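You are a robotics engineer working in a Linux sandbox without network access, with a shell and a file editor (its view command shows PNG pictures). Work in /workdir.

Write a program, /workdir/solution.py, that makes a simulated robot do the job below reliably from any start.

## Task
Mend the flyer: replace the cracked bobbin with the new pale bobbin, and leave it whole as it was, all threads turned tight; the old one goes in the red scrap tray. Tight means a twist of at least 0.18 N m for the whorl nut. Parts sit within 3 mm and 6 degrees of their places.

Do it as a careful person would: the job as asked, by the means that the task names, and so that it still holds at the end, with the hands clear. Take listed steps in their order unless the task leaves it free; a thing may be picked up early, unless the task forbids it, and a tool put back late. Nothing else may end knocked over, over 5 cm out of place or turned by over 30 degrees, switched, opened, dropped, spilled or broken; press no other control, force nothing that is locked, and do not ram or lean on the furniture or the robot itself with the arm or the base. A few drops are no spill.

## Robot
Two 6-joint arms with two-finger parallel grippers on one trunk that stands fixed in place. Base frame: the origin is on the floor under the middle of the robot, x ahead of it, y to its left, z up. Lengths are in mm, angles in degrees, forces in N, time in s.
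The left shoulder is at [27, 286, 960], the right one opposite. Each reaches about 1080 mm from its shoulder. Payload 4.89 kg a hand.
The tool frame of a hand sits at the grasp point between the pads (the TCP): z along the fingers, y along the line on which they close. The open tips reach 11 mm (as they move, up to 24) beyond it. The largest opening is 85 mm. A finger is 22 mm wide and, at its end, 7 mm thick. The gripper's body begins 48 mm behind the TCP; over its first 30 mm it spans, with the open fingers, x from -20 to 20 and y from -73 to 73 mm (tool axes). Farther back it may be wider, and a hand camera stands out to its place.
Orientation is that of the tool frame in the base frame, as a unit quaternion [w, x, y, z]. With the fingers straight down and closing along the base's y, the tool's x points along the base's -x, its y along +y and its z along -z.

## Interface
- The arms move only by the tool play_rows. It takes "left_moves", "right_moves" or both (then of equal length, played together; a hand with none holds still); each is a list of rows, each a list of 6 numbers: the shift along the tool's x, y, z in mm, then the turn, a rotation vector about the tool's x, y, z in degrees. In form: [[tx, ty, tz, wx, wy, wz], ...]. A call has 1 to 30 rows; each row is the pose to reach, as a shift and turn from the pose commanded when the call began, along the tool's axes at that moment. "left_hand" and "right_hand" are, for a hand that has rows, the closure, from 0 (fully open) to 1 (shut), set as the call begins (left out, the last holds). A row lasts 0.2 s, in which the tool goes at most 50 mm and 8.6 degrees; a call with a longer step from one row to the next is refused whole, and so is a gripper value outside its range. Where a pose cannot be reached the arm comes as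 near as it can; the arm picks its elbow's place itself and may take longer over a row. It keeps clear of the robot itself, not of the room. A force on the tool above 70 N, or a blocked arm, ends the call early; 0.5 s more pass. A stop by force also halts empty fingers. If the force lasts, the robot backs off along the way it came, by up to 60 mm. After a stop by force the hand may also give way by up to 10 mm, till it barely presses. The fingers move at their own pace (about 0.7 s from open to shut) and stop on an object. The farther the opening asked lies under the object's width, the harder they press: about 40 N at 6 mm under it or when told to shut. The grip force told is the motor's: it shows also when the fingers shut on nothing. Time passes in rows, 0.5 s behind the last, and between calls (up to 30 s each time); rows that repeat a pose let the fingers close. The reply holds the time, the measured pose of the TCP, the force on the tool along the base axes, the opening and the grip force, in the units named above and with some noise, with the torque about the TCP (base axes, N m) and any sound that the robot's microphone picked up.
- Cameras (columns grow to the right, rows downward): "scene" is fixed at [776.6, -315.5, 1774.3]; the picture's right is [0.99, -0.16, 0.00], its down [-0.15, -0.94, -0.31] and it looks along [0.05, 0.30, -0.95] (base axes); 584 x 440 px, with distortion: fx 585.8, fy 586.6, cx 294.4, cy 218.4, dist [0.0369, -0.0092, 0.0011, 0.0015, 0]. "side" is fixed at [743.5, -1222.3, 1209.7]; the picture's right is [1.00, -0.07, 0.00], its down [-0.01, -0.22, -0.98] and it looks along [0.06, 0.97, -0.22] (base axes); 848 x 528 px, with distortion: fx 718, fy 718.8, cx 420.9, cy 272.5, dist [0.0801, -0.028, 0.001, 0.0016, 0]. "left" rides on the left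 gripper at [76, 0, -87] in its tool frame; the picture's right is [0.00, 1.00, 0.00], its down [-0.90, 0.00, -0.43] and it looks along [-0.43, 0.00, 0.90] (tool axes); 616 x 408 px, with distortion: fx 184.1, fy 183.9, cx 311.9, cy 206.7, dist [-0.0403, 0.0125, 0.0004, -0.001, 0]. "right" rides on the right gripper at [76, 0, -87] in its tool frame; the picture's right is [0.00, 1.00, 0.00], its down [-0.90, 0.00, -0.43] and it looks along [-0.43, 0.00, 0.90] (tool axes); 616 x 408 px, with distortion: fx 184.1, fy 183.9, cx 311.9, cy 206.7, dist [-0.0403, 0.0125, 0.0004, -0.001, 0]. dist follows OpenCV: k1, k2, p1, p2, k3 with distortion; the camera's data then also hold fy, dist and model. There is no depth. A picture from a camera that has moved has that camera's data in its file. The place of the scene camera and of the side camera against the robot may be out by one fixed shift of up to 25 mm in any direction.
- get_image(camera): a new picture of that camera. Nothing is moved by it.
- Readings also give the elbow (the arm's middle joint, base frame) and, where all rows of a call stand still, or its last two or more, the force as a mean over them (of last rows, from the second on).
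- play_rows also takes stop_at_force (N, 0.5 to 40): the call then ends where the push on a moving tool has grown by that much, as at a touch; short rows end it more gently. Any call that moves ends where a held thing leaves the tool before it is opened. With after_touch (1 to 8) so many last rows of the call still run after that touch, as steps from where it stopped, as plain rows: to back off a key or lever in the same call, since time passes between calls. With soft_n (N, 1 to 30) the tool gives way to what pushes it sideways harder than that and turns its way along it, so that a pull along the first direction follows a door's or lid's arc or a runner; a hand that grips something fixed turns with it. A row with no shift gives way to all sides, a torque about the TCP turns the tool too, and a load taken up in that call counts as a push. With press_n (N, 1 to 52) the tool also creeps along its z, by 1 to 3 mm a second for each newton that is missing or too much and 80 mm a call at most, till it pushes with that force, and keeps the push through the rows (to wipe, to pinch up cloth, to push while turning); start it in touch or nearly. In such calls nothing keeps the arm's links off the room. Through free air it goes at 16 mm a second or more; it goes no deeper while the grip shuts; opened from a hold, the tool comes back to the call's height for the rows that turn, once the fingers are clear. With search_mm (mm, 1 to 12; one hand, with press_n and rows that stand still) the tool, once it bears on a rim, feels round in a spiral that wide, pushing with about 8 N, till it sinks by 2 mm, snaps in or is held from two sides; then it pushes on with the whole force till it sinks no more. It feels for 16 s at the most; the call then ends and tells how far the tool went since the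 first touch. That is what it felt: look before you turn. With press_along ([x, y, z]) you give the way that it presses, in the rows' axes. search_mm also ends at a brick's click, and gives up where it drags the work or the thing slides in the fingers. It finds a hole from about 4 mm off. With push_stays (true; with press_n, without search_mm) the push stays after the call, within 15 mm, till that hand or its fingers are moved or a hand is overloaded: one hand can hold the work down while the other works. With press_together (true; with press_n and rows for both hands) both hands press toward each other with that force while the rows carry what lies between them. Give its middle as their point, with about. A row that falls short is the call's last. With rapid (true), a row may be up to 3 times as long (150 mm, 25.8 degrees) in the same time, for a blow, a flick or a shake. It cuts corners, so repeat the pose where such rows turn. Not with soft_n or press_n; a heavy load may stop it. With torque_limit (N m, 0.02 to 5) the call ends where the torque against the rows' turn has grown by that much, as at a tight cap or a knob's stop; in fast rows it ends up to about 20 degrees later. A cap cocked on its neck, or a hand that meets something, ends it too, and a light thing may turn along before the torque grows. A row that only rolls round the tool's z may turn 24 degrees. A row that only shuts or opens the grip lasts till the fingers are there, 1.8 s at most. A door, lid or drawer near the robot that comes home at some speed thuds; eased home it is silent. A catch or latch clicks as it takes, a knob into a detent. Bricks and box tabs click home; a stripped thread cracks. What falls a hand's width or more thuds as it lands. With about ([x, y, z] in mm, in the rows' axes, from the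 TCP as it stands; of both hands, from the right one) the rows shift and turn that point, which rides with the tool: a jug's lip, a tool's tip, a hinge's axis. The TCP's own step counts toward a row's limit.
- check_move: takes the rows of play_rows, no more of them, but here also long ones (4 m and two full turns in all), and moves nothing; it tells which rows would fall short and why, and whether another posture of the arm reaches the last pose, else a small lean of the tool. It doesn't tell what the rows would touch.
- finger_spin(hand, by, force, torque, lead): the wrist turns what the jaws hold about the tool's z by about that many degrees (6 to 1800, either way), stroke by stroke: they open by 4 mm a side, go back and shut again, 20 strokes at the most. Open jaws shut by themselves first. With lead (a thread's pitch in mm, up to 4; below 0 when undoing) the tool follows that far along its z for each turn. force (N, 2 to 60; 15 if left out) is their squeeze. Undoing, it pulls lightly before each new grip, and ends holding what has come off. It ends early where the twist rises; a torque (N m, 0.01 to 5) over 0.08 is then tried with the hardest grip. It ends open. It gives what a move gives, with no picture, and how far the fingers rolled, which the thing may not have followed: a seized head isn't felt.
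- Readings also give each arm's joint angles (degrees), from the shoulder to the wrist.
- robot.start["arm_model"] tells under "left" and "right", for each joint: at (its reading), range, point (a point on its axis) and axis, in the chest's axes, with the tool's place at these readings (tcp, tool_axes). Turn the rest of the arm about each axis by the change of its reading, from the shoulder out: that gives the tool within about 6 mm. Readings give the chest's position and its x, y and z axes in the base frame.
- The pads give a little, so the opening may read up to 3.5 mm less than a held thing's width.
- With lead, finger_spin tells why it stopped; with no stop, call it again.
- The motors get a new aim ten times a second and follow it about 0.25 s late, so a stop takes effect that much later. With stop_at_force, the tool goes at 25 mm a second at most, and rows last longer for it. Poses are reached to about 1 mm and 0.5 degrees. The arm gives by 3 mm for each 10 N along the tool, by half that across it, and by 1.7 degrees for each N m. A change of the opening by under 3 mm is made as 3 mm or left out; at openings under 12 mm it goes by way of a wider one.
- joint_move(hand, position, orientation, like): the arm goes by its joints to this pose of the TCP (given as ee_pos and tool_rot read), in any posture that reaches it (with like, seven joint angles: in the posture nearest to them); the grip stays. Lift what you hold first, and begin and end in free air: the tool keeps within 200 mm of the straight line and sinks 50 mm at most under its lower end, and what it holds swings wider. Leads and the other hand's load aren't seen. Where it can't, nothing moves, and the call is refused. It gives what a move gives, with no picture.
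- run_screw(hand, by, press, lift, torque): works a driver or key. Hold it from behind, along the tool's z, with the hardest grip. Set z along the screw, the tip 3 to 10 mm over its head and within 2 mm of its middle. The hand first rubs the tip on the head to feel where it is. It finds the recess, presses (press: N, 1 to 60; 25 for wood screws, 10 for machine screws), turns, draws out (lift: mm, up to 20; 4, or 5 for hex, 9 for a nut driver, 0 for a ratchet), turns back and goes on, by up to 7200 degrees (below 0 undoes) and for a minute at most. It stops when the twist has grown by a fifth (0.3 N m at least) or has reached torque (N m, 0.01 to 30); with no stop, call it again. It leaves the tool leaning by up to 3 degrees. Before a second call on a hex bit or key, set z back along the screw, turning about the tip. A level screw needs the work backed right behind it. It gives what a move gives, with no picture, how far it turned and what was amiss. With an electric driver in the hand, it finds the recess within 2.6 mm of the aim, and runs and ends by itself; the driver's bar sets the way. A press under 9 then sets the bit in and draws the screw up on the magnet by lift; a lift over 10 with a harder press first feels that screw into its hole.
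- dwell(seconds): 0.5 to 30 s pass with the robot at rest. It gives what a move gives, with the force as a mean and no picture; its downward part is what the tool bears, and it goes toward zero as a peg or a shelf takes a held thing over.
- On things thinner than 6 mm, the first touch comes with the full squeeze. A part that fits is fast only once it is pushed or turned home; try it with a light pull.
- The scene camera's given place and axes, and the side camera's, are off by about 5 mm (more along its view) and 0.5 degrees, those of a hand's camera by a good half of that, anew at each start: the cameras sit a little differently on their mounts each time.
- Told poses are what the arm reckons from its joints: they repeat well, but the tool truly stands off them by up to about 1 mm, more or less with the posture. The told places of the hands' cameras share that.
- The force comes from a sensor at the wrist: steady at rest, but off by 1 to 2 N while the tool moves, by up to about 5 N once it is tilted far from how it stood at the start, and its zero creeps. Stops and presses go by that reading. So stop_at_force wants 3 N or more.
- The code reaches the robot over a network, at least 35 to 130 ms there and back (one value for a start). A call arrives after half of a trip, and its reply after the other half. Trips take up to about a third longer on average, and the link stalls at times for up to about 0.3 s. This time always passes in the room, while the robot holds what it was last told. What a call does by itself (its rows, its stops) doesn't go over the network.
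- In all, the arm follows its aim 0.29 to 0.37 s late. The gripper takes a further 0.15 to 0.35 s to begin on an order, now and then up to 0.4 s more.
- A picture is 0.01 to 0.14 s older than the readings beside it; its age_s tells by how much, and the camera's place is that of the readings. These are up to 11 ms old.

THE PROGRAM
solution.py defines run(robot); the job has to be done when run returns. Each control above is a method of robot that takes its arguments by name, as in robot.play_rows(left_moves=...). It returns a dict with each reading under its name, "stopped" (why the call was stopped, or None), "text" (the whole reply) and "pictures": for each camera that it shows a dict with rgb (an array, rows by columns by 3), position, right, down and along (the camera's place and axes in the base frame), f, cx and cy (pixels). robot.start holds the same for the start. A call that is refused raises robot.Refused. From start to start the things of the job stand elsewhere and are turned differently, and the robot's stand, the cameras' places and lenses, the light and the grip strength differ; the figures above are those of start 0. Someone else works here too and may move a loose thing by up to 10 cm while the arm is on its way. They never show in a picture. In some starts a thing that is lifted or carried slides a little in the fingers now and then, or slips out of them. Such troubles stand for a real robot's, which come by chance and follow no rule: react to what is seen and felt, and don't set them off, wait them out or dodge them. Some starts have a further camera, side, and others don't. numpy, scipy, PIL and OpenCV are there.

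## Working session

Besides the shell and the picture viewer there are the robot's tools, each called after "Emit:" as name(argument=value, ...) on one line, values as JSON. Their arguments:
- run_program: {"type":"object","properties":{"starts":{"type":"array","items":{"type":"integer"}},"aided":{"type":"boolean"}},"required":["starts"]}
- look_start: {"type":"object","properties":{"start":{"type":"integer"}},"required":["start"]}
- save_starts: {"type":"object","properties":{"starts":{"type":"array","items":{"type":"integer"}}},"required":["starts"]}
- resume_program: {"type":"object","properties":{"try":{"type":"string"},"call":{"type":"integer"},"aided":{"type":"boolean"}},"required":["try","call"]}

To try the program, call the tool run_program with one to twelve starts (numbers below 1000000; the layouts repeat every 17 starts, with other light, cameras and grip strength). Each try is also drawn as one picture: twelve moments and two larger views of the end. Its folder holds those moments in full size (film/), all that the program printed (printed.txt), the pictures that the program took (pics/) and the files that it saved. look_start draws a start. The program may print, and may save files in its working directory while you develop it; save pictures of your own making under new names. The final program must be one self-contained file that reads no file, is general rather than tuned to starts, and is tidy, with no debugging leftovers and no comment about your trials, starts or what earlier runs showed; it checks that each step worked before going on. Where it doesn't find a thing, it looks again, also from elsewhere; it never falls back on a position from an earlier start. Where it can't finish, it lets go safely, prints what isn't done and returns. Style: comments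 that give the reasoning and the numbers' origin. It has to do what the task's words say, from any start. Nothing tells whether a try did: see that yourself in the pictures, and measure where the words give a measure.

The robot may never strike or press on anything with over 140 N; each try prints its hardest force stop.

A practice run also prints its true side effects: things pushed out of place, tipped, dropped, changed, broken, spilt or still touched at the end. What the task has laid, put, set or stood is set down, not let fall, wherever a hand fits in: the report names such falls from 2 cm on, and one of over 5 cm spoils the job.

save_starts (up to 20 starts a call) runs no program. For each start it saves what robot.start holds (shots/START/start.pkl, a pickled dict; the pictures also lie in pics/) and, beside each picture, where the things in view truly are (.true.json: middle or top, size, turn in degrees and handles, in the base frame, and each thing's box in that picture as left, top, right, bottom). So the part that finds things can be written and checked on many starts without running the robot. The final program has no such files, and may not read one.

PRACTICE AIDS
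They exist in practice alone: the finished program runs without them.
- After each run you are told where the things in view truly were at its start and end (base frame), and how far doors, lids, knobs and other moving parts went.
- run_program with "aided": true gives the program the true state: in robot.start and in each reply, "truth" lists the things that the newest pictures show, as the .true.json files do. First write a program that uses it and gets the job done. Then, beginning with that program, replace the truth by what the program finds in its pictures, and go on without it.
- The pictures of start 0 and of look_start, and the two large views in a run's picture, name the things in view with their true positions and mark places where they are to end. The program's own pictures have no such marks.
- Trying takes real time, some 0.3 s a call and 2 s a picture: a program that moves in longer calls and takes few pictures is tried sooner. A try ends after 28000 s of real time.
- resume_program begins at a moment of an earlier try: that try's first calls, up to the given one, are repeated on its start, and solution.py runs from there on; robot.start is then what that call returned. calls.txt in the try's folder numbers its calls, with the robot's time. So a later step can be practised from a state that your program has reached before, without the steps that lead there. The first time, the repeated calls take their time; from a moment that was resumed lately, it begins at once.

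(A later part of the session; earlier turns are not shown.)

```bash
cd /workdir && grep -v '^   \.' runs/010_start19/out.txt | grep -v 'free_spot' | cut -c1-230
```

```text
[9-9 t21.3] track[Box([577.8  33.  776.1],87.9)] -> True 
[18-18 t32.1] track[Box([656.7  41.  748.1],139.4)] -> True 
[6-18 t32.1] calibrate[left] -> None mount [-1.61 -3.9   1.48 -0.4   0.28 -0.02] Box([577.3  33.8 776.1],88.0) Box([656.7  41.  748.1],139.4) truth [578.0, 34.0, 918.0]
[18-18 t32.1] plan[whorl nut,[Pose([506.7 206.  765.1],[0. 0. 1.])],[left],60] -> [left,Pose([ 0.   0.  19.6],[ 0.  0. -1.]),Pose([506.7 206.  765.1],[0. 0. 1.])] truth [578.0, 34.0, 918.0] 0
[21-21 t39.3] track[Box([577.   33.6 776.1],88.0)] -> True 
[23-65 t128.1] unscrew[] -> None 
[18-65 t128.1] pick[left,whorl nut,Pose([ 0.   0.  19.6],[ 0.  0. -1.])] -> True truth [577.0, 34.0, 928.0] 0 held Pose([ 0.1  0.4 19.7],[-0.01  0.   -1.  ]) at [577.   33.7 927.8]
Setback: the whorl nut is not in the fingers.
STOP stopped in row 1 (left hand): the held thing left the tool; the commanded pose is now the measured one
Setback: the left arm was stopped: stopped in row 1 (left hand): the held thing left the tool; the commanded pose is now the measured one.
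[76-76 t137.0] track[Box([576.9  33.8 776.1],88.2)] -> True 
[67-76 t137.0] search_near[whorl nut,[577.   34.1 962.9]] -> Pose([576.8  33.9 923.4],[0. 0. 1.]) truth [577.0, 34.0, 924.0] 0
[67-76 t137.0] locate[whorl nut] -> None truth [577.0, 34.0, 924.0] 0
[76-76 t137.0] plan[whorl nut,[Pose([506.7 206.  765.1],[0. 0. 1.])],[left],60] -> [left,Pose([ 0.   0.  19.6],[ 0.  0. -1.]),Pose([506.7 206.  765.1],[0. 0. 1.])] truth [577.0, 34.0, 924.0] 0
[78-78 t160.1] track[Box([576.8  33.6 776.1],88.2)] -> True 
[80-86 t174.6] unscrew[] -> None 
[76-86 t174.6] pick[left,whorl nut,Pose([ 0.   0.  19.6],[ 0.  0. -1.])] -> True truth [577.0, 34.0, 928.0] 0 held Pose([-0.4  0.5 19.9],[ 0.  0. -1.]) at [576.7  33.6 927.4]
[94-95 t189.5] watch_part[left,whorl nut,Pose([506.9 205.9 755.1],[0. 0. 1.])] -> Pose([506.  205.2 755.1],[0. 0. 1.]) truth [507.0, 206.0, 755.0] 0
[86-95 t189.5] set_down[left,Pose([506.7 206.  765.1],[0. 0. 1.])] -> None 
[95-95 t189.5] plan[grooved whorl,[Pose([731.7  11.  767.1],[0. 0. 1.])],[left],60] -> [left,Pose([ 0.   0.  13.7],[ 0.  0. -1.]),Pose([731.7  11.  767.1],[0. 0. 1.])] truth [577.0, 34.0, 902.0] 0
[98-98 t193.3] track[Box([576.5  32.6 776.1],80.9)] -> True 
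[95-101 t199.4] pick[left,grooved whorl,Pose([ 0.   0.  13.7],[ 0.  0. -1.])] -> True truth [577.0, 33.0, 902.0] 0 held Pose([ 0.7 -0.9 13.5],[-0.  0. -1.]) at [576.5  32.6 902.1]
STOP stopped in row 6 (left hand): the held thing left the tool; the commanded pose is now the measured one
Setback: the grooved whorl is not in the fingers.
[112-112 t212.5] track[Box([576.7  33.6 776.1],80.9)] -> True 
[104-112 t212.5] search_near[grooved whorl,[576.1  32.6 984.3]] -> Pose([576.7  33.5 902.8],[0. 0. 1.]) truth [577.0, 34.0, 902.0] 0
[104-112 t212.5] locate[grooved whorl] -> None truth [577.0, 34.0, 902.0] 0
[112-112 t212.5] plan[grooved whorl,[Pose([731.7  11.  767.1],[0. 0. 1.])],[left],60] -> [left,Pose([ 0.   0.  13.7],[ 0.  0. -1.]),Pose([731.7  11.  767.1],[0. 0. 1.])] truth [577.0, 34.0, 902.0] 0
[114-114 t229.9] track[Box([576.7  33.2 776.1],80.8)] -> True 
[112-117 t236.0] pick[left,grooved whorl,Pose([ 0.   0.  13.7],[ 0.  0. -1.])] -> True truth [577.0, 33.0, 902.0] 1 held Pose([ 0.9 -0.2 13.5],[-0.01 -0.   -1.  ]) at [576.7  33.2 902.8]
[125-126 t249.2] watch_part[left,grooved whorl,Pose([731.5  10.6 757.1],[0. 0. 1.])] -> Pose([731.2  10.7 757.1],[0. 0. 1.]) truth [732.0, 11.0, 757.0] 0
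[117-126 t249.2] set_down[left,Pose([731.7  11.  767.1],[0. 0. 1.])] -> None 
[126-126 t249.2] plan[nylon spacer,[Pose([401.7 146.  762.1],[0. 0. 1.])],[left],60] -> [left,Pose([ 0.   0.  23.1],[ 0.  0. -1.]),Pose([401.7 146.  762.1],[0. 0. 1.])] truth [577.0, 33.0, 888.0] 0
[129-129 t253.1] track[Box([576.6  33.5 776.1],80.9)] -> True 
[126-132 t259.2] pick[left,nylon spacer,Pose([ 0.   0.  23.1],[ 0.  0. -1.])] -> True truth [577.0, 33.0, 888.0] 0 held Pose([-0.6 -0.1 24.2],[ 0.    0.01 -1.  ]) at [576.6  33.5 888.1]
[140-141 t272.9] watch_part[left,nylon spacer,Pose([401.  146.  752.1],[0. 0. 1.])] -> Pose([400.1 145.8 752.1],[0. 0. 1.]) truth [401.0, 146.0, 752.0] 0
[132-141 t272.9] set_down[left,Pose([401.7 146.  762.1],[0. 0. 1.])] -> None 
[144-144 t277.4] track[Box([871.  -77.5 778.1],49.3)] -> True 
[144-144 t277.4] plan[cracked bobbin,[Pose([871.  -77.5 802.1],[0. 0. 1.])],[left,right],60] -> [left,Pose([12.1  0.  42.1],[-0.34  0.   -0.94]),Pose([871.  -77.5 802.1],[0. 0. 1.])] truth [577.0, 34.0, 844.0] 0
[146-146 t281.1] track[Box([576.3  36.9 776.1],80.8)] -> True 
[144-149 t287.6] pick[left,cracked bobbin,Pose([12.1  0.  42.1],[-0.34  0.   -0.94])] -> True truth [577.0, 34.0, 844.0] 0 held Pose([12.3 -0.  42.2],[-0.35  0.   -0.94]) at [576.3  36.9 844.1]
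[158-159 t305.8] watch_part[left,cracked bobbin,Pose([871.2 -77.2 792.1],[0. 0. 1.])] -> Pose([872.  -78.6 792.1],[0. 0. 1.]) truth [873.0, -78.0, 792.0] 0
[149-159 t305.8] set_down[left,Pose([871.  -77.5 802.1],[0. 0. 1.])] -> None 
[160-160 t305.8] track[Box([870.5 -78.2 778.1],49.4)] -> True 
[160-160 t305.8] plan[pale bobbin,[Pose([576.3  36.9 844.1],[0. 0. 1.])],[left],30] -> [left,Pose([ 0.   0.  44.2],[ 0.  0. -1.]),Pose([576.3  36.9 844.1],[0. 0. 1.])] truth [633.0, 186.0, 788.0] 0
Setback: the pale bobbin is not where it was.
[175-175 t324.2] track[Box([577.9  32.2 776.1],80.9)] -> True 
[166-175 t324.2] search_near[pale bobbin,[631.3 220.  922.8]] -> Pose([633.1 186.1 788.1],[0. 0. 1.]) truth [633.0, 186.0, 788.0] 0
[166-175 t324.2] locate[pale bobbin] -> None truth [633.0, 186.0, 788.0] 0
[175-175 t324.2] plan[pale bobbin,[Pose([577.9  32.2 844.1],[0. 0. 1.])],[left],30] -> [left,Pose([ 0.   0.  44.2],[ 0.  0. -1.]),Pose([577.9  32.2 844.1],[0. 0. 1.])] truth [633.0, 186.0, 788.0] 0
[177-178 t359.5] watch_part[left,pale bobbin,Pose([633.1 186.1 788.1],[0. 0. 1.])] -> Pose([632.7 186.3 788.1],[0. 0. 1.]) truth [633.0, 186.0, 788.0] 0
[175-183 t367.5] pick[left,pale bobbin,Pose([ 0.   0.  44.2],[ 0.  0. -1.])] -> True truth [633.0, 186.0, 833.0] 0 held Pose([ 0.7 -0.2 44.3],[-0.  0. -1.]) at [632.  185.9 832.7]
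[186-186 t371.5] track[Box([576.3  32.9 776.1],80.9)] -> True 
[187-188 t372.6] follow_slide[left] -> None truth [577.0, 32.0, 970.0] 0 held Pose([ 0.7 -0.2 44.3],[-0.  0. -1.]) at [576.9  32.8 969.8]
[189-189 t372.6] track[Box([576.3  33.4 776.1],80.8)] -> True 
[183-196 t387.3] slide_on[left,96] -> None 
[196-196 t387.3] plan[nylon spacer,[Pose([576.3  33.4 888.1],[0. 0. 1.])],[left],30] -> [left,Pose([ 0.   0.  23.1],[ 0.  0. -1.]),Pose([576.3  33.4 888.1],[0. 0. 1.])] truth [401.0, 146.0, 752.0] 0
[199-200 t393.0] watch_part[left,nylon spacer,Pose([400.1 145.8 752.1],[0. 0. 1.])] -> Pose([400.7 145.9 752.1],[0. 0. 1.]) truth [401.0, 146.0, 752.0] 0
[196-205 t400.3] pick[left,nylon spacer,Pose([ 0.   0.  23.1],[ 0.  0. -1.])] -> True truth [400.0, 146.0, 796.0] 0 held Pose([ 0.6 -0.3 23.9],[ 0.01 -0.   -1.  ]) at [399.8 145.4 795.6]
[208-208 t403.6] track[Box([576.6  33.  776.1],80.9)] -> True 
[209-210 t404.6] follow_slide[left] -> None truth [577.0, 33.0, 934.0] 0 held Pose([ 0.6 -0.3 23.9],[ 0.01 -0.   -1.  ]) at [576.7  33.1 933.8]
[211-211 t404.6] track[Box([576.2  33.1 776.1],80.8)] -> True 
[205-216 t413.4] slide_on[left,140] -> None 
[216-216 t413.4] plan[grooved whorl,[Pose([576.2  33.1 902.1],[0. 0. 1.])],[left],30] -> [left,Pose([ 0.   0.  13.7],[ 0.  0. -1.]),Pose([576.2  33.1 902.1],[0. 0. 1.])] truth [732.0, 11.0, 757.0] 0
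[219-220 t417.4] watch_part[left,grooved whorl,Pose([731.2  10.7 757.1],[0. 0. 1.])] -> Pose([731.4  10.7 757.1],[0. 0. 1.]) truth [732.0, 11.0, 757.0] 0
[216-225 t425.5] pick[left,grooved whorl,Pose([ 0.   0.  13.7],[ 0.  0. -1.])] -> True truth [732.0, 11.0, 802.0] 0 held Pose([-0.3 -0.4 14.1],[ 0.    0.01 -1.  ]) at [731.2  10.5 801.8]
[228-228 t428.5] track[Box([576.1  33.3 776.1],80.7)] -> True 
[229-230 t429.6] follow_slide[left] -> None truth [577.0, 34.0, 940.0] 0 held Pose([-1.3 -0.4 14.3],[ 0.01  0.01 -1.  ]) at [576.9  33.  939.3]
[231-231 t429.6] track[Box([576.6  33.2 776.1],80.8)] -> True 
[225-237 t439.1] slide_on[left,154] -> None 
[237-237 t439.1] plan[whorl nut,[Pose([576.6  33.2 918.1],[0. 0. 1.])],[left],30] -> [left,Pose([ 0.   0.  19.6],[ 0.  0. -1.]),Pose([576.6  33.2 918.1],[0. 0. 1.])] truth [507.0, 206.0, 755.0] 0
[240-241 t443.5] watch_part[left,whorl nut,Pose([506.  205.2 755.1],[0. 0. 1.])] -> Pose([505.9 205.2 755.1],[0. 0. 1.]) truth [507.0, 206.0, 755.0] 0
[237-246 t451.2] pick[left,whorl nut,Pose([ 0.   0.  19.6],[ 0.  0. -1.])] -> True truth [505.0, 205.0, 801.0] 1 held Pose([-0.3 -0.5 19. ],[-0.   -0.01 -1.  ]) at [505.2 204.3 800.8]
Setback: the hand has no room with the whorl nut.
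STOP stopped in row 4 (left hand): the held thing left the tool; the commanded pose is now the measured one
NOTE 247 move<travel<set_down heard: thud
Setback: the whorl nut is not in the fingers.
[255-255 t462.1] track[Box([578.2  33.7 776.1],80.9)] -> True 
[247-255 t462.1] search_near[whorl nut,[504.8 204.2 985.2]] -> Pose([503.5 202.1 756.7],[-0.01  0.2   0.98]) truth [504.0, 204.0, 755.0] 0
[247-255 t462.1] locate[whorl nut] -> None truth [504.0, 204.0, 755.0] 0
[255-255 t462.1] plan[whorl nut,[Pose([506.7 221.  765.1],[0. 0. 1.])],[left,right]] -> [left,Pose([ 0.3  0.  19.6],[-0.17  0.   -0.98]),Pose([506.7 221.  765.1],[0. 0. 1.])] truth [504.0, 204.0, 755.0] 0
[258-259 t496.2] watch_part[left,whorl nut,Pose([503.5 202.1 756.7],[-0.01  0.2   0.98])] -> Pose([504.5 201.7 756.7],[0.   0.2  0.98]) truth [504.0, 204.0, 755.0] 0
[255-264 t503.6] pick[left,whorl nut,Pose([ 0.3  0.  19.6],[-0.17  0.   -0.98])] -> True truth [505.0, 205.0, 801.0] 1 held Pose([ 1.2  0.1 19.1],[-0.17 -0.02 -0.98]) at [505.4 202.3 802.2]
[271-272 t516.3] watch_part[left,whorl nut,Pose([506.8 221.3 755.1],[0. 0. 1.])] -> Pose([511.5 220.5 755.1],[0. 0. 1.]) truth [512.0, 221.0, 755.0] 0
[264-272 t516.3] set_down[left,Pose([506.7 221.  765.1],[0. 0. 1.])] -> None 
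[255-272 t516.3] rearrange[whorl nut] -> None truth [512.0, 221.0, 755.0] 0
[272-272 t516.3] plan[whorl nut,[Pose([578.2  33.7 918.1],[0. 0. 1.])],[left],30] -> [left,Pose([ 0.   0.  19.6],[ 0.  0. -1.]),Pose([578.2  33.7 918.1],[0. 0. 1.])] truth [512.0, 221.0, 755.0] 0
[275-276 t521.4] watch_part[left,whorl nut,Pose([511.5 220.5 755.1],[0. 0. 1.])] -> Pose([511.2 220.7 755.1],[0. 0. 1.]) truth [512.0, 221.0, 755.0] 0
[272-281 t529.1] pick[left,whorl nut,Pose([ 0.   0.  19.6],[ 0.  0. -1.])] -> True truth [511.0, 222.0, 802.0] 1 held Pose([ 0.1 -0.5 19. ],[-0.  0. -1.]) at [510.7 220.9 802. ]
Setback: the hand has no room with the whorl nut.
[288-289 t539.7] watch_part[left,whorl nut,Pose([506.5 221.  755.1],[0. 0. 1.])] -> Pose([506.4 221.3 755.1],[0. 0. 1.]) truth [507.0, 222.0, 755.0] 0
[281-289 t539.7] set_down[left,Pose([506.7 221.  765.1],[0. 0. 1.])] -> None 
[289-298 t550.7] search_near[whorl nut,[505.8 221.2 819. ]] -> Pose([506.3 220.2 755.6],[-0.01  0.2   0.98]) truth [507.0, 222.0, 755.0] 0
[289-298 t550.7] locate[whorl nut] -> None truth [507.0, 222.0, 755.0] 0
[298-298 t550.7] plan[whorl nut,[Pose([506.7 221.  765.1],[0. 0. 1.])],[left,right]] -> [left,Pose([ 0.3  0.  19.6],[-0.17  0.   -0.98]),Pose([506.7 221.  765.1],[0. 0. 1.])] truth [507.0, 222.0, 755.0] 0
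[301-302 t583.7] watch_part[left,whorl nut,Pose([506.3 220.2 755.6],[-0.01  0.2   0.98])] -> Pose([507.4 220.1 755.6],[-0.02  0.2   0.98]) truth [507.0, 222.0, 755.0] 0
STOP stopped in row 4 (left hand): the held thing left the tool; the commanded pose is now the measured one
Setback: the whorl nut is not in the fingers.
[309-318 t601.9] search_near[whorl nut,[505.8 223.3 864.9]] -> Pose([503.9 223.5 756.2],[ 0.09 -0.16  0.98]) truth [505.0, 223.0, 755.0] 0
[309-318 t601.9] locate[whorl nut] -> None truth [505.0, 223.0, 755.0] 0
[318-318 t601.9] plan[whorl nut,[Pose([506.7 221.  765.1],[0. 0. 1.])],[left,right]] -> [left,Pose([ 0.3  0.  19.6],[-0.17  0.   -0.98]),Pose([506.7 221.  765.1],[0. 0. 1.])] truth [505.0, 223.0, 755.0] 0
[320-321 t634.3] watch_part[left,whorl nut,Pose([503.9 223.5 756.2],[ 0.09 -0.16  0.98])] -> Pose([504.1 223.7 756.2],[ 0.11 -0.15  0.98]) truth [505.0, 223.0, 755.0] 0
[318-326 t641.6] pick[left,whorl nut,Pose([ 0.3  0.  19.6],[-0.17  0.   -0.98])] -> True truth [506.0, 223.0, 800.0] 1 held Pose([ 0.7 -0.5 19.7],[-0.17  0.01 -0.99]) at [504.6 223.8 800.6]
[333-334 t653.9] watch_part[left,whorl nut,Pose([507.  221.4 755.1],[0. 0. 1.])] -> Pose([509.7 221.2 755.1],[0. 0. 1.]) truth [510.0, 222.0, 755.0] 0
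[326-334 t653.9] set_down[left,Pose([506.7 221.  765.1],[0. 0. 1.])] -> None 
[318-334 t653.9] rearrange[whorl nut] -> None truth [510.0, 222.0, 755.0] 0
[334-334 t653.9] plan[whorl nut,[Pose([578.2  33.7 918.1],[0. 0. 1.])],[left],30] -> [left,Pose([ 0.   0.  19.6],[ 0.  0. -1.]),Pose([578.2  33.7 918.1],[0. 0. 1.])] truth [510.0, 222.0, 755.0] 0
[337-338 t659.1] watch_part[left,whorl nut,Pose([509.7 221.2 755.1],[0. 0. 1.])] -> Pose([510.2 221.5 755.1],[0. 0. 1.]) truth [510.0, 222.0, 755.0] 0
[334-343 t666.6] pick[left,whorl nut,Pose([ 0.   0.  19.6],[ 0.  0. -1.])] -> True truth [510.0, 222.0, 799.0] 0 held Pose([ 0.1 -0.3 20.2],[ 0. -0. -1.]) at [509.5 221.2 799.2]
[346-346 t669.9] track[Box([576.6  32.8 776.1],80.9)] -> True 
[347-348 t671.0] follow_slide[left] -> None truth [576.0, 33.0, 937.0] 0 held Pose([ 0.1 -0.3 20.2],[ 0. -0. -1.]) at [575.8  32.9 936.7]
[349-349 t671.0] track[Box([576.6  33.5 776.1],80.9)] -> True 
[343-355 t679.0] slide_on[left,176.0] -> None 
The whorl nut is tight at 0.30 N m.
[355-407 t802.6] screw_on[] -> None 
The flyer is mended, and the cracked bobbin is in the scrap tray.
cpu 167 calls 420 pics 80 clock 821.5
```

```bash
cd /workdir && awk '$1=="." && $2>=58 && $2<=104' runs/010_start19/out.txt | cut -c1-230; python -c "
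import pickle
L=pickle.load(open('runs/010_start19/log.pkl','rb'))
for e in L:
    t=e['truth']
    f=[v for k,v in t.items() if 'flyer' in k]
    if e['n']<130: print(e['n'],e['tag'],[(x['name'],x.get('turn'),x.get('yaw')) for x in f])
print(L[0]['truth'].keys()); print([v for k,v in L[0]['truth'].items() if 'flyer' in k])
"
```

```text
   . 58 t114.5 l thread_holds<unscrew<pick n2 p[576.5, 34.1, 943.6] F[2.0, 0.5, -5.1] M0.01 gap25.7/40.7 j164.6 
   . 59 t116.6 l grip<unscrew<pick n1 p[577.1, 34.0, 943.3] F[0.0, 0.4, -0.1] M0.0 gap41.7/0.0 j164.5 
   . 60 t120.1 l <genexpr><twist<grip_nut n14 p[576.0, 33.7, 945.3] F[0.1, 0.4, 1.4] M-0.02 gap41.7/0.0 j-164.6 
   . 61 t121.0 l move<feel<grip_nut n1 p[577.2, 34.0, 943.2] F[-0.3, 0.9, 0.7] M0.0 gap41.7/0.1 j-164.5 
   . 62 t122.5 l grip<grip_nut<unscrew n1 p[577.1, 34.0, 943.3] F[0.2, 0.1, 0.4] M0.02 gap26.1/41.7 j-164.5 
   . 63 t126.0 l <genexpr><twist<unscrew n14 p[577.5, 33.7, 943.9] F[0.7, 0.1, 0.7] M-0.02 gap25.7/40.7 j164.6 
   . 64 t127.0 l thread_holds<unscrew<pick n2 p[577.1, 34.1, 945.8] F[0.2, -0.1, -0.5] M-0.02 gap25.7/40.7 j164.5 
   . 65 t128.1 l thread_holds<unscrew<pick n2 p[577.2, 34.1, 947.5] F[0.0, -0.4, -0.2] M-0.02 gap25.7/40.8 j164.5 
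   . 66 t129.2 l move<feel<lift_off n2 p[577.2, 33.9, 957.8] F[0.3, 0.5, 0.5] M-0.02 gap22.2/1.7 j164.5 
   . 67 t129.9 l move<travel<look_around n1 p[577.0, 34.1, 962.9] F[0.2, 0.1, 0.1] M-0.04 gap0.0/21.6 j164.5 stopped in row 1 (left hand): the held thing left the tool; 
   . 68 t130.8 l move<travel<look_around n1 p[577.0, 34.0, 985.2] F[0.1, 0.3, 0.0] M-0.01 gap0.0/20.9 j164.5 
   . 69 t132.2 l move<travel<look_around n4 p[577.0, 34.0, 985.3] F[0.3, 0.6, -0.3] M-0.03 gap85.0/0.1 j135.0 
   . 71 t133.8 l <genexpr><twist<look_around n4 p[577.0, 34.0, 985.3] F[1.1, -0.3, 0.6] M-0.02 gap85.0/0.0 j44.8 
   . 73 t135.4 l <genexpr><twist<look_around n4 p[577.0, 34.0, 985.4] F[0.3, -0.2, 0.1] M0.0 gap85.0/0.0 j-45.3 
   . 75 t137.0 l <genexpr><twist<look_around n4 p[577.0, 34.0, 985.4] F[0.2, -0.1, 0.7] M-0.02 gap85.0/0.0 j-135.0 
   . 77 t160.1 l move<travel<pick n18 p[577.4, 34.0, 985.0] F[0.1, 0.4, 0.6] M-0.01 gap41.3/0.0 j10.0 
   . 79 t161.2 l move<pick<fetch n1 p[576.8, 33.8, 987.8] F[0.8, 0.1, -0.2] M-0.03 gap41.3/0.0 j9.9 
   . 80 t164.3 l move<feel<pick n12 p[576.3, 33.4, 942.9] F[0.4, 0.0, 0.8] M-0.01 gap41.3/0.0 j10.0 
   . 81 t166.6 l <genexpr><twist<grip_nut n8 p[576.3, 33.1, 942.9] F[0.2, 0.5, 0.3] M-0.01 gap41.3/0.0 j-165.0 
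   . 82 t167.4 l move<feel<grip_nut n1 p[576.3, 33.2, 943.0] F[0.4, 0.8, 0.5] M-0.01 gap41.3/0.1 j-164.4 
   . 83 t168.9 l grip<grip_nut<unscrew n1 p[577.2, 34.0, 943.3] F[0.3, -0.5, 0.3] M-0.01 gap25.7/41.3 j-164.5 
   . 84 t172.4 l <genexpr><twist<unscrew n14 p[577.1, 33.9, 943.2] F[-0.5, 0.5, 0.8] M-0.41 gap26.1/40.9 j164.1 
   . 85 t173.5 l thread_holds<unscrew<pick n2 p[577.3, 33.6, 945.5] F[-0.2, 0.5, 0.1] M-0.02 gap26.1/40.7 j164.6 
   . 86 t174.6 l thread_holds<unscrew<pick n2 p[577.3, 33.7, 947.3] F[-0.2, 0.1, 0.1] M-0.04 gap26.1/40.4 j164.6 
   . 87 t175.7 l move<feel<lift_off n2 p[577.3, 33.8, 957.5] F[0.7, 0.3, -0.1] M-0.03 gap26.1/40.6 j164.6 
   . 88 t176.7 l move<travel<set_down n1 p[576.3, 33.7, 985.5] F[0.1, 0.6, -0.5] M-0.03 gap26.1/40.7 j164.6 
   . 89 t181.2 l move<travel<set_down n19 p[505.8, 205.6, 984.9] F[0.1, -0.3, 0.0] M0.0 gap26.1/40.9 j-4.9 
   . 90 t182.7 l move<travel<set_down n4 p[506.5, 206.0, 809.8] F[0.6, -0.6, 0.8] M-0.01 gap26.1/40.6 j-4.9 
   . 91 t184.9 l move<feel<set_down n8 p[507.1, 205.9, 781.6] F[-0.2, 0.7, 0.3] M0.01 gap26.1/40.7 j-5.4 
   . 92 t186.7 l move<feel<set_down n19 p[506.4, 205.6, 774.0] F[0.5, 0.3, 1.4] M-0.01 gap25.7/40.8 j-5.3 stopped in row 6 (left hand): the force on the tool changed 
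   . 93 t188.0 l grip<let_go<set_down n1 p[506.4, 205.6, 774.0] F[0.3, -0.1, 0.9] M-0.01 gap41.7/0.0 j-5.3 
   . 94 t189.5 l move<let_go<set_down n4 p[506.0, 205.6, 819.3] F[0.5, 0.4, 0.8] M-0.04 gap41.7/0.0 j-5.3 
   . 96 t191.6 l move<travel<pick n4 p[506.4, 205.2, 984.4] F[0.4, -0.4, 0.7] M-0.03 gap41.7/0.0 j-5.3 
   . 97 t193.3 l move<travel<pick n5 p[577.4, 33.5, 984.6] F[0.4, -0.1, 0.5] M-0.03 gap72.5/0.2 j-5.0 
   . 99 t194.4 l move<pick<fetch n1 p[576.9, 32.7, 961.5] F[0.3, -0.5, 0.6] M0.0 gap72.5/0.1 j-5.4 
   . 100 t197.5 l move<feel<pick n12 p[577.4, 32.8, 915.5] F[-0.1, 0.3, 1.0] M-0.01 gap72.5/0.0 j-4.9 
   . 101 t199.4 l grip<pick<fetch n1 p[577.5, 33.0, 915.6] F[2.4, 0.5, 0.7] M-0.02 gap53.0/40.7 j-4.9 
   . 102 t200.9 l move<feel<lift_off n8 p[576.2, 32.9, 939.0] F[-0.1, 0.4, 0.4] M-0.02 gap21.1/1.9 j-4.9 stopped in row 6 (left hand): the held thing left the tool; 
   . 103 t202.2 l grip<let_go<free_hands n1 p[576.0, 32.7, 938.9] F[-0.2, 0.3, -0.1] M-0.01 gap20.7/0.1 j-4.8 
   . 104 t203.7 l move<let_go<free_hands n4 p[576.1, 32.6, 984.3] F[0.1, 0.3, 0.1] M-0.03 gap20.7/0.1 j-4.8 
3 wide_views<survey<<module> [('spinning flyer', None, -92.0)]
9 look_from<calibrate<survey [('spinning flyer', None, -92.0), ('flyer leaflet', None, -54.0)]
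12 look_around<calibrate<survey [('spinning flyer', None, -92.0), ('flyer leaflet', None, -54.0)]
14 look_around<calibrate<survey [('spinning flyer', None, -92.0), ('flyer leaflet', None, -54.0)]
16 look_around<calibrate<survey [('spinning flyer', None, -92.0), ('flyer leaflet', None, -54.0)]
18 look_around<calibrate<survey [('spinning flyer', None, -92.0), ('flyer leaflet', None, -54.0)]
21 watch_flyer<pick<fetch [('spinning flyer', None, -92.0), ('flyer leaflet', None, -54.0)]
70 look_around<search_near<locate [('spinning flyer', None, -92.0), ('flyer leaflet', None, -54.0)]
72 look_around<search_near<locate [('spinning flyer', None, -92.0), ('flyer leaflet', None, -54.0)]
74 look_around<search_near<locate [('spinning flyer', None, -92.0), ('flyer leaflet', None, -54.0)]
76 look_around<search_near<locate [('spinning flyer', None, -92.0), ('flyer leaflet', None, -54.0)]
78 watch_flyer<pick<fetch [('spinning flyer', None, -92.0), ('flyer leaflet', None, -54.0)]
95 watch_part<set_down<take_off [('spinning flyer', None, 80.0), ('flyer leaflet', None, -54.0)]
98 watch_flyer<pick<fetch [('spinning flyer', None, 80.0), ('flyer leaflet', None, -54.0)]
106 look_around<search_near<locate [('spinning flyer', None, 80.0), ('flyer leaflet', None, -54.0)]
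108 look_around<search_near<locate [('spinning flyer', None, 80.0), ('flyer leaflet', None, -54.0)]
110 look_around<search_near<locate [('spinning flyer', None, 80.0), ('flyer leaflet', None, -54.0)]
112 look_around<search_near<locate [('spinning flyer', None, 80.0), ('flyer leaflet', None, -54.0)]
114 watch_flyer<pick<fetch [('spinning flyer', None, 80.0), ('flyer leaflet', None, -54.0)]
126 watch_part<set_down<take_off [('spinning flyer', None, 80.0), ('flyer leaflet', None, -54.0)]
129 watch_flyer<pick<fetch [('spinning flyer', None, 80.0), ('flyer leaflet', None, -54.0)]
dict_keys(['spinning flyer', 'pale bobbin', 'nylon spacer', 'grooved whorl', 'whorl nut', 'cracked bobbin', 'red scrap tray'])
[{'name': 'spinning flyer', 'centre': [571.0, 34.0, 836.0], 'size': [150.0, 123.0, 177.0], 'yaw': -92.0, 'tilt': 0, 'foot_top_z': [748.0, 925.0]}]
```

```bash
cd /workdir && for d in runs/010_start*; do echo -n "$(basename $d): "; grep -E 'tighten' $d/out.txt | grep '^   \.' | sed -E 's/.* M(-?[0-9.]+) .*/\1/' | tr '\n' ' '; echo; done; grep -E 'screw_on|tighten|grip_nut' runs/010_start20/out.txt | tail -32 | cut -c1-200
```

```text
010_start18: 0.02 0.3 0.03 
010_start19: -0.07 0.07 0.11 0.13 0.16 0.2 0.21 0.23 0.26 0.29 -0.01 
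010_start20: -0.01 0.11 0.08 0.06 0.06 -0.02 0.12 0.18 0.29 0.38 0.01 
010_start21: 0.02 0.03 0.05 0.06 0.07 0.1 0.1 0.09 0.12 0.14 0.17 0.14 0.16 0.22 0.22 0.17 0.17 0.17 0.13 0.12 0.1 0.02 0.05 0.18 0.23 0.28 0.28 0.33 0.02 
010_start23: 0.05 0.21 0.23 0.22 0.28 0.32 0.35 0.03 
010_start24: 0.06 0.2 0.23 0.26 0.31 0.03 
010_start25: 
010_start26: -0.03 -0.01 0.07 0.18 0.29 0.31 -0.02 
010_start27: -0.02 0.11 0.08 0.02 0.07 0.16 0.18 0.18 0.21 0.26 0.26 0.32 0.0 
010_start28: 0.0 0.28 0.31 0.01 
010_start29: 0.0 0.15 0.17 0.16 0.18 0.23 0.33 0.02 
010_start30: -0.01 0.2 0.14 0.24 0.25 0.29 -0.01 
   . 241 t395.9 r grip<screw_on<put_on n1 p[779.2, -58.3, 941.0] F[-1.6, 0.2, -0.9] M0.01 gap41.6/0.1 j164.8 
   . 242 t399.4 r <genexpr><twist<grip_nut n14 p[778.9, -58.4, 940.7] F[0.0, 0.3, -0.3] M0.0 gap41.6/0.1 j-164.7 
   . 243 t400.2 r move<feel<grip_nut n1 p[778.9, -58.4, 940.5] F[-0.3, 0.5, -0.3] M0.0 gap41.6/0.0 j-164.6 
   . 244 t402.1 r grip<grip_nut<screw_on n1 p[778.9, -58.8, 940.6] F[-0.1, -1.8, -0.8] M0.02 gap26.0/34.5 j-164.2 
   . 245 t408.4 r <genexpr><twist<screw_on n28 p[778.8, -59.0, 939.4] F[-0.7, -0.2, 0.8] M0.01 gap26.0/34.4 j164.7 
   . 246 t409.8 r grip<screw_on<put_on n1 p[778.9, -59.0, 939.3] F[-1.2, 0.5, 0.7] M0.01 gap40.7/0.0 j164.7 
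   . 247 t413.2 r <genexpr><twist<grip_nut n14 p[778.5, -58.1, 939.9] F[-0.9, 0.1, -0.7] M-0.01 gap40.7/0.0 j-164.7 
   . 248 t414.1 r move<feel<grip_nut n1 p[779.5, -58.0, 938.5] F[-0.4, 0.1, -0.2] M0.01 gap40.7/0.1 j-164.5 
   . 249 t415.5 r grip<grip_nut<screw_on n1 p[779.9, -58.8, 938.4] F[-0.8, -3.3, -0.9] M0.0 gap26.5/34.7 j-164.5 
   . 250 t422.2 r <genexpr><twist<screw_on n30 p[778.7, -58.0, 938.3] F[-3.9, -0.9, 0.7] M0.03 gap26.5/35.0 j15.3 
   . 251 t427.8 r <genexpr><twist<screw_on n25 p[779.8, -58.3, 937.7] F[-0.9, 1.0, -0.4] M0.02 gap26.0/35.3 j164.5 
   . 252 t429.1 r grip<screw_on<put_on n1 p[779.5, -58.2, 938.1] F[-1.2, -0.1, -0.8] M0.0 gap40.7/0.1 j164.7 
   . 253 t432.5 r <genexpr><twist<grip_nut n14 p[779.4, -58.5, 938.0] F[-1.7, 0.2, -0.5] M0.0 gap40.7/0.0 j-164.6 
   . 254 t433.4 r move<feel<grip_nut n1 p[779.4, -58.5, 938.0] F[-1.8, 0.2, -0.6] M-0.01 gap40.7/0.1 j-164.4 
   . 255 t434.6 r grip<grip_nut<screw_on n1 p[779.7, -58.8, 939.0] F[-1.6, -1.1, -0.4] M0.0 gap26.5/35.2 j-164.4 
   . 256 t441.2 r <genexpr><twist<screw_on n30 p[778.9, -58.8, 938.5] F[-1.9, -1.0, -1.0] M0.04 gap26.5/34.7 j15.1 
   . 257 t442.5 r <genexpr><twist<screw_on n25 p[778.8, -58.7, 938.6] F[-1.5, 0.0, -0.4] M-0.2 gap26.5/35.0 j26.0 stopped in row 4 (right hand): the torque grew by the amount
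   . 258 t443.7 r grip<screw_on<put_on n1 p[778.8, -58.7, 938.6] F[-0.9, 0.2, -0.9] M0.0 gap41.6/0.1 j25.5 
   . 259 t444.8 r <genexpr><twist<grip_nut n2 p[778.9, -58.7, 938.8] F[-1.3, 0.0, -0.4] M0.01 gap41.6/0.1 j0.3 
   . 260 t445.6 r move<feel<grip_nut n1 p[778.5, -58.6, 938.0] F[-1.1, 0.2, -0.3] M0.02 gap41.6/0.1 j-0.2 
   . 261 t447.1 r grip<grip_nut<tighten n1 p[778.6, -58.8, 937.8] F[0.4, -2.7, 0.5] M-0.01 gap26.5/35.1 j-0.2 
   . 262 t447.9 r <genexpr><twist<tighten n1 p[778.9, -58.7, 937.8] F[0.0, -3.6, 0.0] M0.11 gap26.5/35.7 j1.2 
   . 263 t448.8 r <genexpr><twist<tighten n1 p[778.9, -58.6, 937.8] F[-0.4, -0.3, 0.0] M0.08 gap26.0/35.5 j2.5 
   . 264 t449.6 r <genexpr><twist<tighten n1 p[778.9, -58.7, 937.8] F[-1.1, 0.1, -0.1] M0.06 gap26.0/34.6 j4.2 
   . 265 t450.4 r <genexpr><twist<tighten n1 p[778.9, -58.7, 937.8] F[-1.1, 0.6, 0.3] M0.06 gap26.0/35.1 j5.7 
   . 266 t451.3 r <genexpr><twist<tighten n1 p[778.9, -58.7, 937.8] F[-0.9, 0.3, -0.2] M-0.02 gap25.6/34.7 j7.3 
   . 267 t452.1 r <genexpr><twist<tighten n1 p[778.9, -58.7, 937.8] F[-1.3, 0.1, 0.1] M0.12 gap25.6/35.1 j8.7 
   . 268 t453.0 r <genexpr><twist<tighten n1 p[778.9, -58.7, 937.8] F[-1.0, -0.2, -0.3] M0.18 gap25.2/34.8 j9.9 
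   . 269 t453.8 r <genexpr><twist<tighten n1 p[778.9, -58.7, 937.8] F[-0.7, -0.5, 0.0] M0.29 gap25.2/34.8 j11.5 
   . 270 t454.7 r <genexpr><twist<tighten n1 p[778.9, -58.7, 937.8] F[-0.8, -1.0, -0.6] M0.38 gap25.2/35.3 j12.9 
   . 271 t455.9 r grip<tighten<screw_on n1 p[778.9, -58.7, 937.8] F[-0.7, -0.4, -0.5] M0.01 gap41.6/0.1 j13.4 
[219-271 t455.9] screw_on[] -> None 
```

```bash
cd /workdir && for s in 21 28 30; do echo == $s; grep -v '^   \.' runs/010_start$s/out.txt | grep -v 'free_spot\|track\|plan' | grep -A7 Setback | cut -c1-230; done
```

```text
== 21
Setback: the hand has no room with the whorl nut.
[230-231 t369.9] watch_part[right,whorl nut,Pose([ 438.6 -279.7  755.5],[0. 0. 1.])] -> Pose([ 438.3 -279.7  755.5],[0. 0. 1.]) truth [438.0, -279.0, 755.0] 0
[223-231 t369.9] set_down[right,Pose([ 437.9 -279.9  765.5],[0. 0. 1.])] -> None 
[231-240 t381.0] search_near[whorl nut,[ 438.1 -279.7  819.7]] -> Pose([ 438.5 -280.   755.5],[0. 0. 1.]) truth [438.0, -279.0, 755.0] 0
[231-240 t381.0] locate[whorl nut] -> None truth [438.0, -279.0, 755.0] 0
[242-243 t405.9] watch_part[right,whorl nut,Pose([ 438.5 -280.   755.5],[0. 0. 1.])] -> Pose([ 438.4 -279.7  755.5],[0. 0. 1.]) truth [438.0, -279.0, 755.0] 0
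[240-248 t413.5] pick[right,whorl nut,Pose([ 0.   0.  19.6],[ 0.  0. -1.])] -> True truth [438.0, -279.0, 801.0] 0 held Pose([-0.9  0.1 19. ],[ 0. -0. -1.]) at [ 439.1 -279.8  801.2]
Setback: the hand has no room with the whorl nut.
[255-256 t424.5] watch_part[right,whorl nut,Pose([ 438.4 -280.2  755.5],[0. 0. 1.])] -> Pose([ 438.2 -280.1  755.5],[0. 0. 1.]) truth [438.0, -279.0, 755.0] 0
[248-256 t424.5] set_down[right,Pose([ 437.9 -279.9  765.5],[0. 0. 1.])] -> None 
[256-265 t435.6] search_near[whorl nut,[ 437.4 -280.   819.4]] -> Pose([ 437.8 -280.   755.5],[0. 0. 1.]) truth [438.0, -279.0, 755.0] 0
[256-265 t435.6] locate[whorl nut] -> None truth [438.0, -279.0, 755.0] 0
[267-268 t460.4] watch_part[right,whorl nut,Pose([ 437.8 -280.   755.5],[0. 0. 1.])] -> Pose([ 438.1 -279.9  755.5],[0. 0. 1.]) truth [438.0, -279.0, 755.0] 0
[265-273 t468.5] pick[right,whorl nut,Pose([ 0.   0.  19.6],[ 0.  0. -1.])] -> True truth [437.0, -280.0, 799.0] 0 held Pose([ 0.5  0.1 20. ],[-0.   -0.01 -1.  ]) at [ 437.9 -280.5  799.9]
[277-278 t473.0] follow_slide[right] -> None truth [466.0, -478.0, 936.0] 0 held Pose([ 1.3  0.1 20. ],[-0.02 -0.01 -1.  ]) at [ 465.  -478.   937.2]
== 28
Setback: the nylon spacer is not in the fingers.
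[157-166 t289.8] search_near[nylon spacer,[640.8 148.4 820.9]] -> Pose([561.9 166.7 752.1],[0. 0. 1.]) truth [562.0, 167.0, 752.0] 0
[157-166 t289.8] locate[nylon spacer] -> None truth [562.0, 167.0, 752.0] 0
[168-169 t303.9] watch_part[right,nylon spacer,Pose([561.9 166.7 752.1],[0. 0. 1.])] -> Pose([561.9 167.  752.1],[0. 0. 1.]) truth [562.0, 167.0, 752.0] 0
[166-174 t311.7] pick[right,nylon spacer,Pose([ 0.   0.  23.1],[ 0.  0. -1.])] -> True truth [562.0, 166.0, 797.0] 0 held Pose([-0.1 -0.7 23.3],[-0. -0. -1.]) at [562.6 165.9 796.9]
[178-179 t316.4] follow_slide[right] -> None truth [691.0, -19.0, 933.0] 0 held Pose([-0.1 -0.7 23.3],[-0. -0. -1.]) at [691.3 -19.6 933.6]
[174-190 t330.6] slide_on[right,140] -> None 
[193-194 t334.7] watch_part[right,grooved whorl,Pose([820.5 -76.2 757.1],[0. 0. 1.])] -> Pose([820.4 -76.4 757.1],[0. 0. 1.]) truth [820.0, -76.0, 757.0] 0
== 30
Setback: the pale bobbin is not in the fingers.
[134-143 t252.0] search_near[pale bobbin,[691.  333.6 921.7]] -> Pose([692.4 333.  788.1],[0. 0. 1.]) truth [692.0, 334.0, 788.0] 0
[134-143 t252.0] locate[pale bobbin] -> None truth [692.0, 334.0, 788.0] 0
[145-146 t287.3] watch_part[left,pale bobbin,Pose([692.4 333.  788.1],[0. 0. 1.])] -> Pose([692.1 333.1 788.1],[0. 0. 1.]) truth [692.0, 334.0, 788.0] 0
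[143-151 t295.1] pick[left,pale bobbin,Pose([ 0.   0.  44.2],[ 0.  0. -1.])] -> True truth [693.0, 333.0, 833.0] 0 held Pose([-0.2 -0.2 44.3],[ 0.  0. -1.]) at [692.9 332.7 833.1]
[155-156 t300.0] follow_slide[left] -> None truth [761.0, 170.0, 970.0] 0 held Pose([-0.2 -0.2 44.3],[ 0.  0. -1.]) at [760.8 169.6 970.4]
[151-164 t314.7] slide_on[left,96] -> None 
[167-168 t320.4] watch_part[left,nylon spacer,Pose([612.6 132.9 752.1],[0. 0. 1.])] -> Pose([612.4 133.1 752.1],[0. 0. 1.]) truth [613.0, 133.0, 752.0] 0
--
Setback: the whorl nut is not in the fingers.
[216-225 t393.7] search_near[whorl nut,[583.1 221.8 863.9]] -> Pose([583.6 221.8 755.1],[0. 0. 1.]) truth [583.0, 222.0, 755.0] 0
[216-225 t393.7] locate[whorl nut] -> None truth [583.0, 222.0, 755.0] 0
[227-228 t420.9] watch_part[left,whorl nut,Pose([583.6 221.8 755.1],[0. 0. 1.])] -> Pose([583.4 221.4 755.1],[0. 0. 1.]) truth [583.0, 222.0, 755.0] 0
[225-233 t428.6] pick[left,whorl nut,Pose([ 0.   0.  19.6],[ 0.  0. -1.])] -> True truth [583.0, 222.0, 800.0] 0 held Pose([-0.1 -0.4 19.5],[ 0.  0. -1.]) at [583.2 221.3 800.1]
[237-238 t432.9] follow_slide[left] -> None truth [761.0, 171.0, 937.0] 0 held Pose([-0.1 -0.4 19.5],[ 0.  0. -1.]) at [760.7 170.3 937.5]
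[233-245 t440.7] slide_on[left,176.0] -> None 
The whorl nut is tight at 0.30 N m.
```

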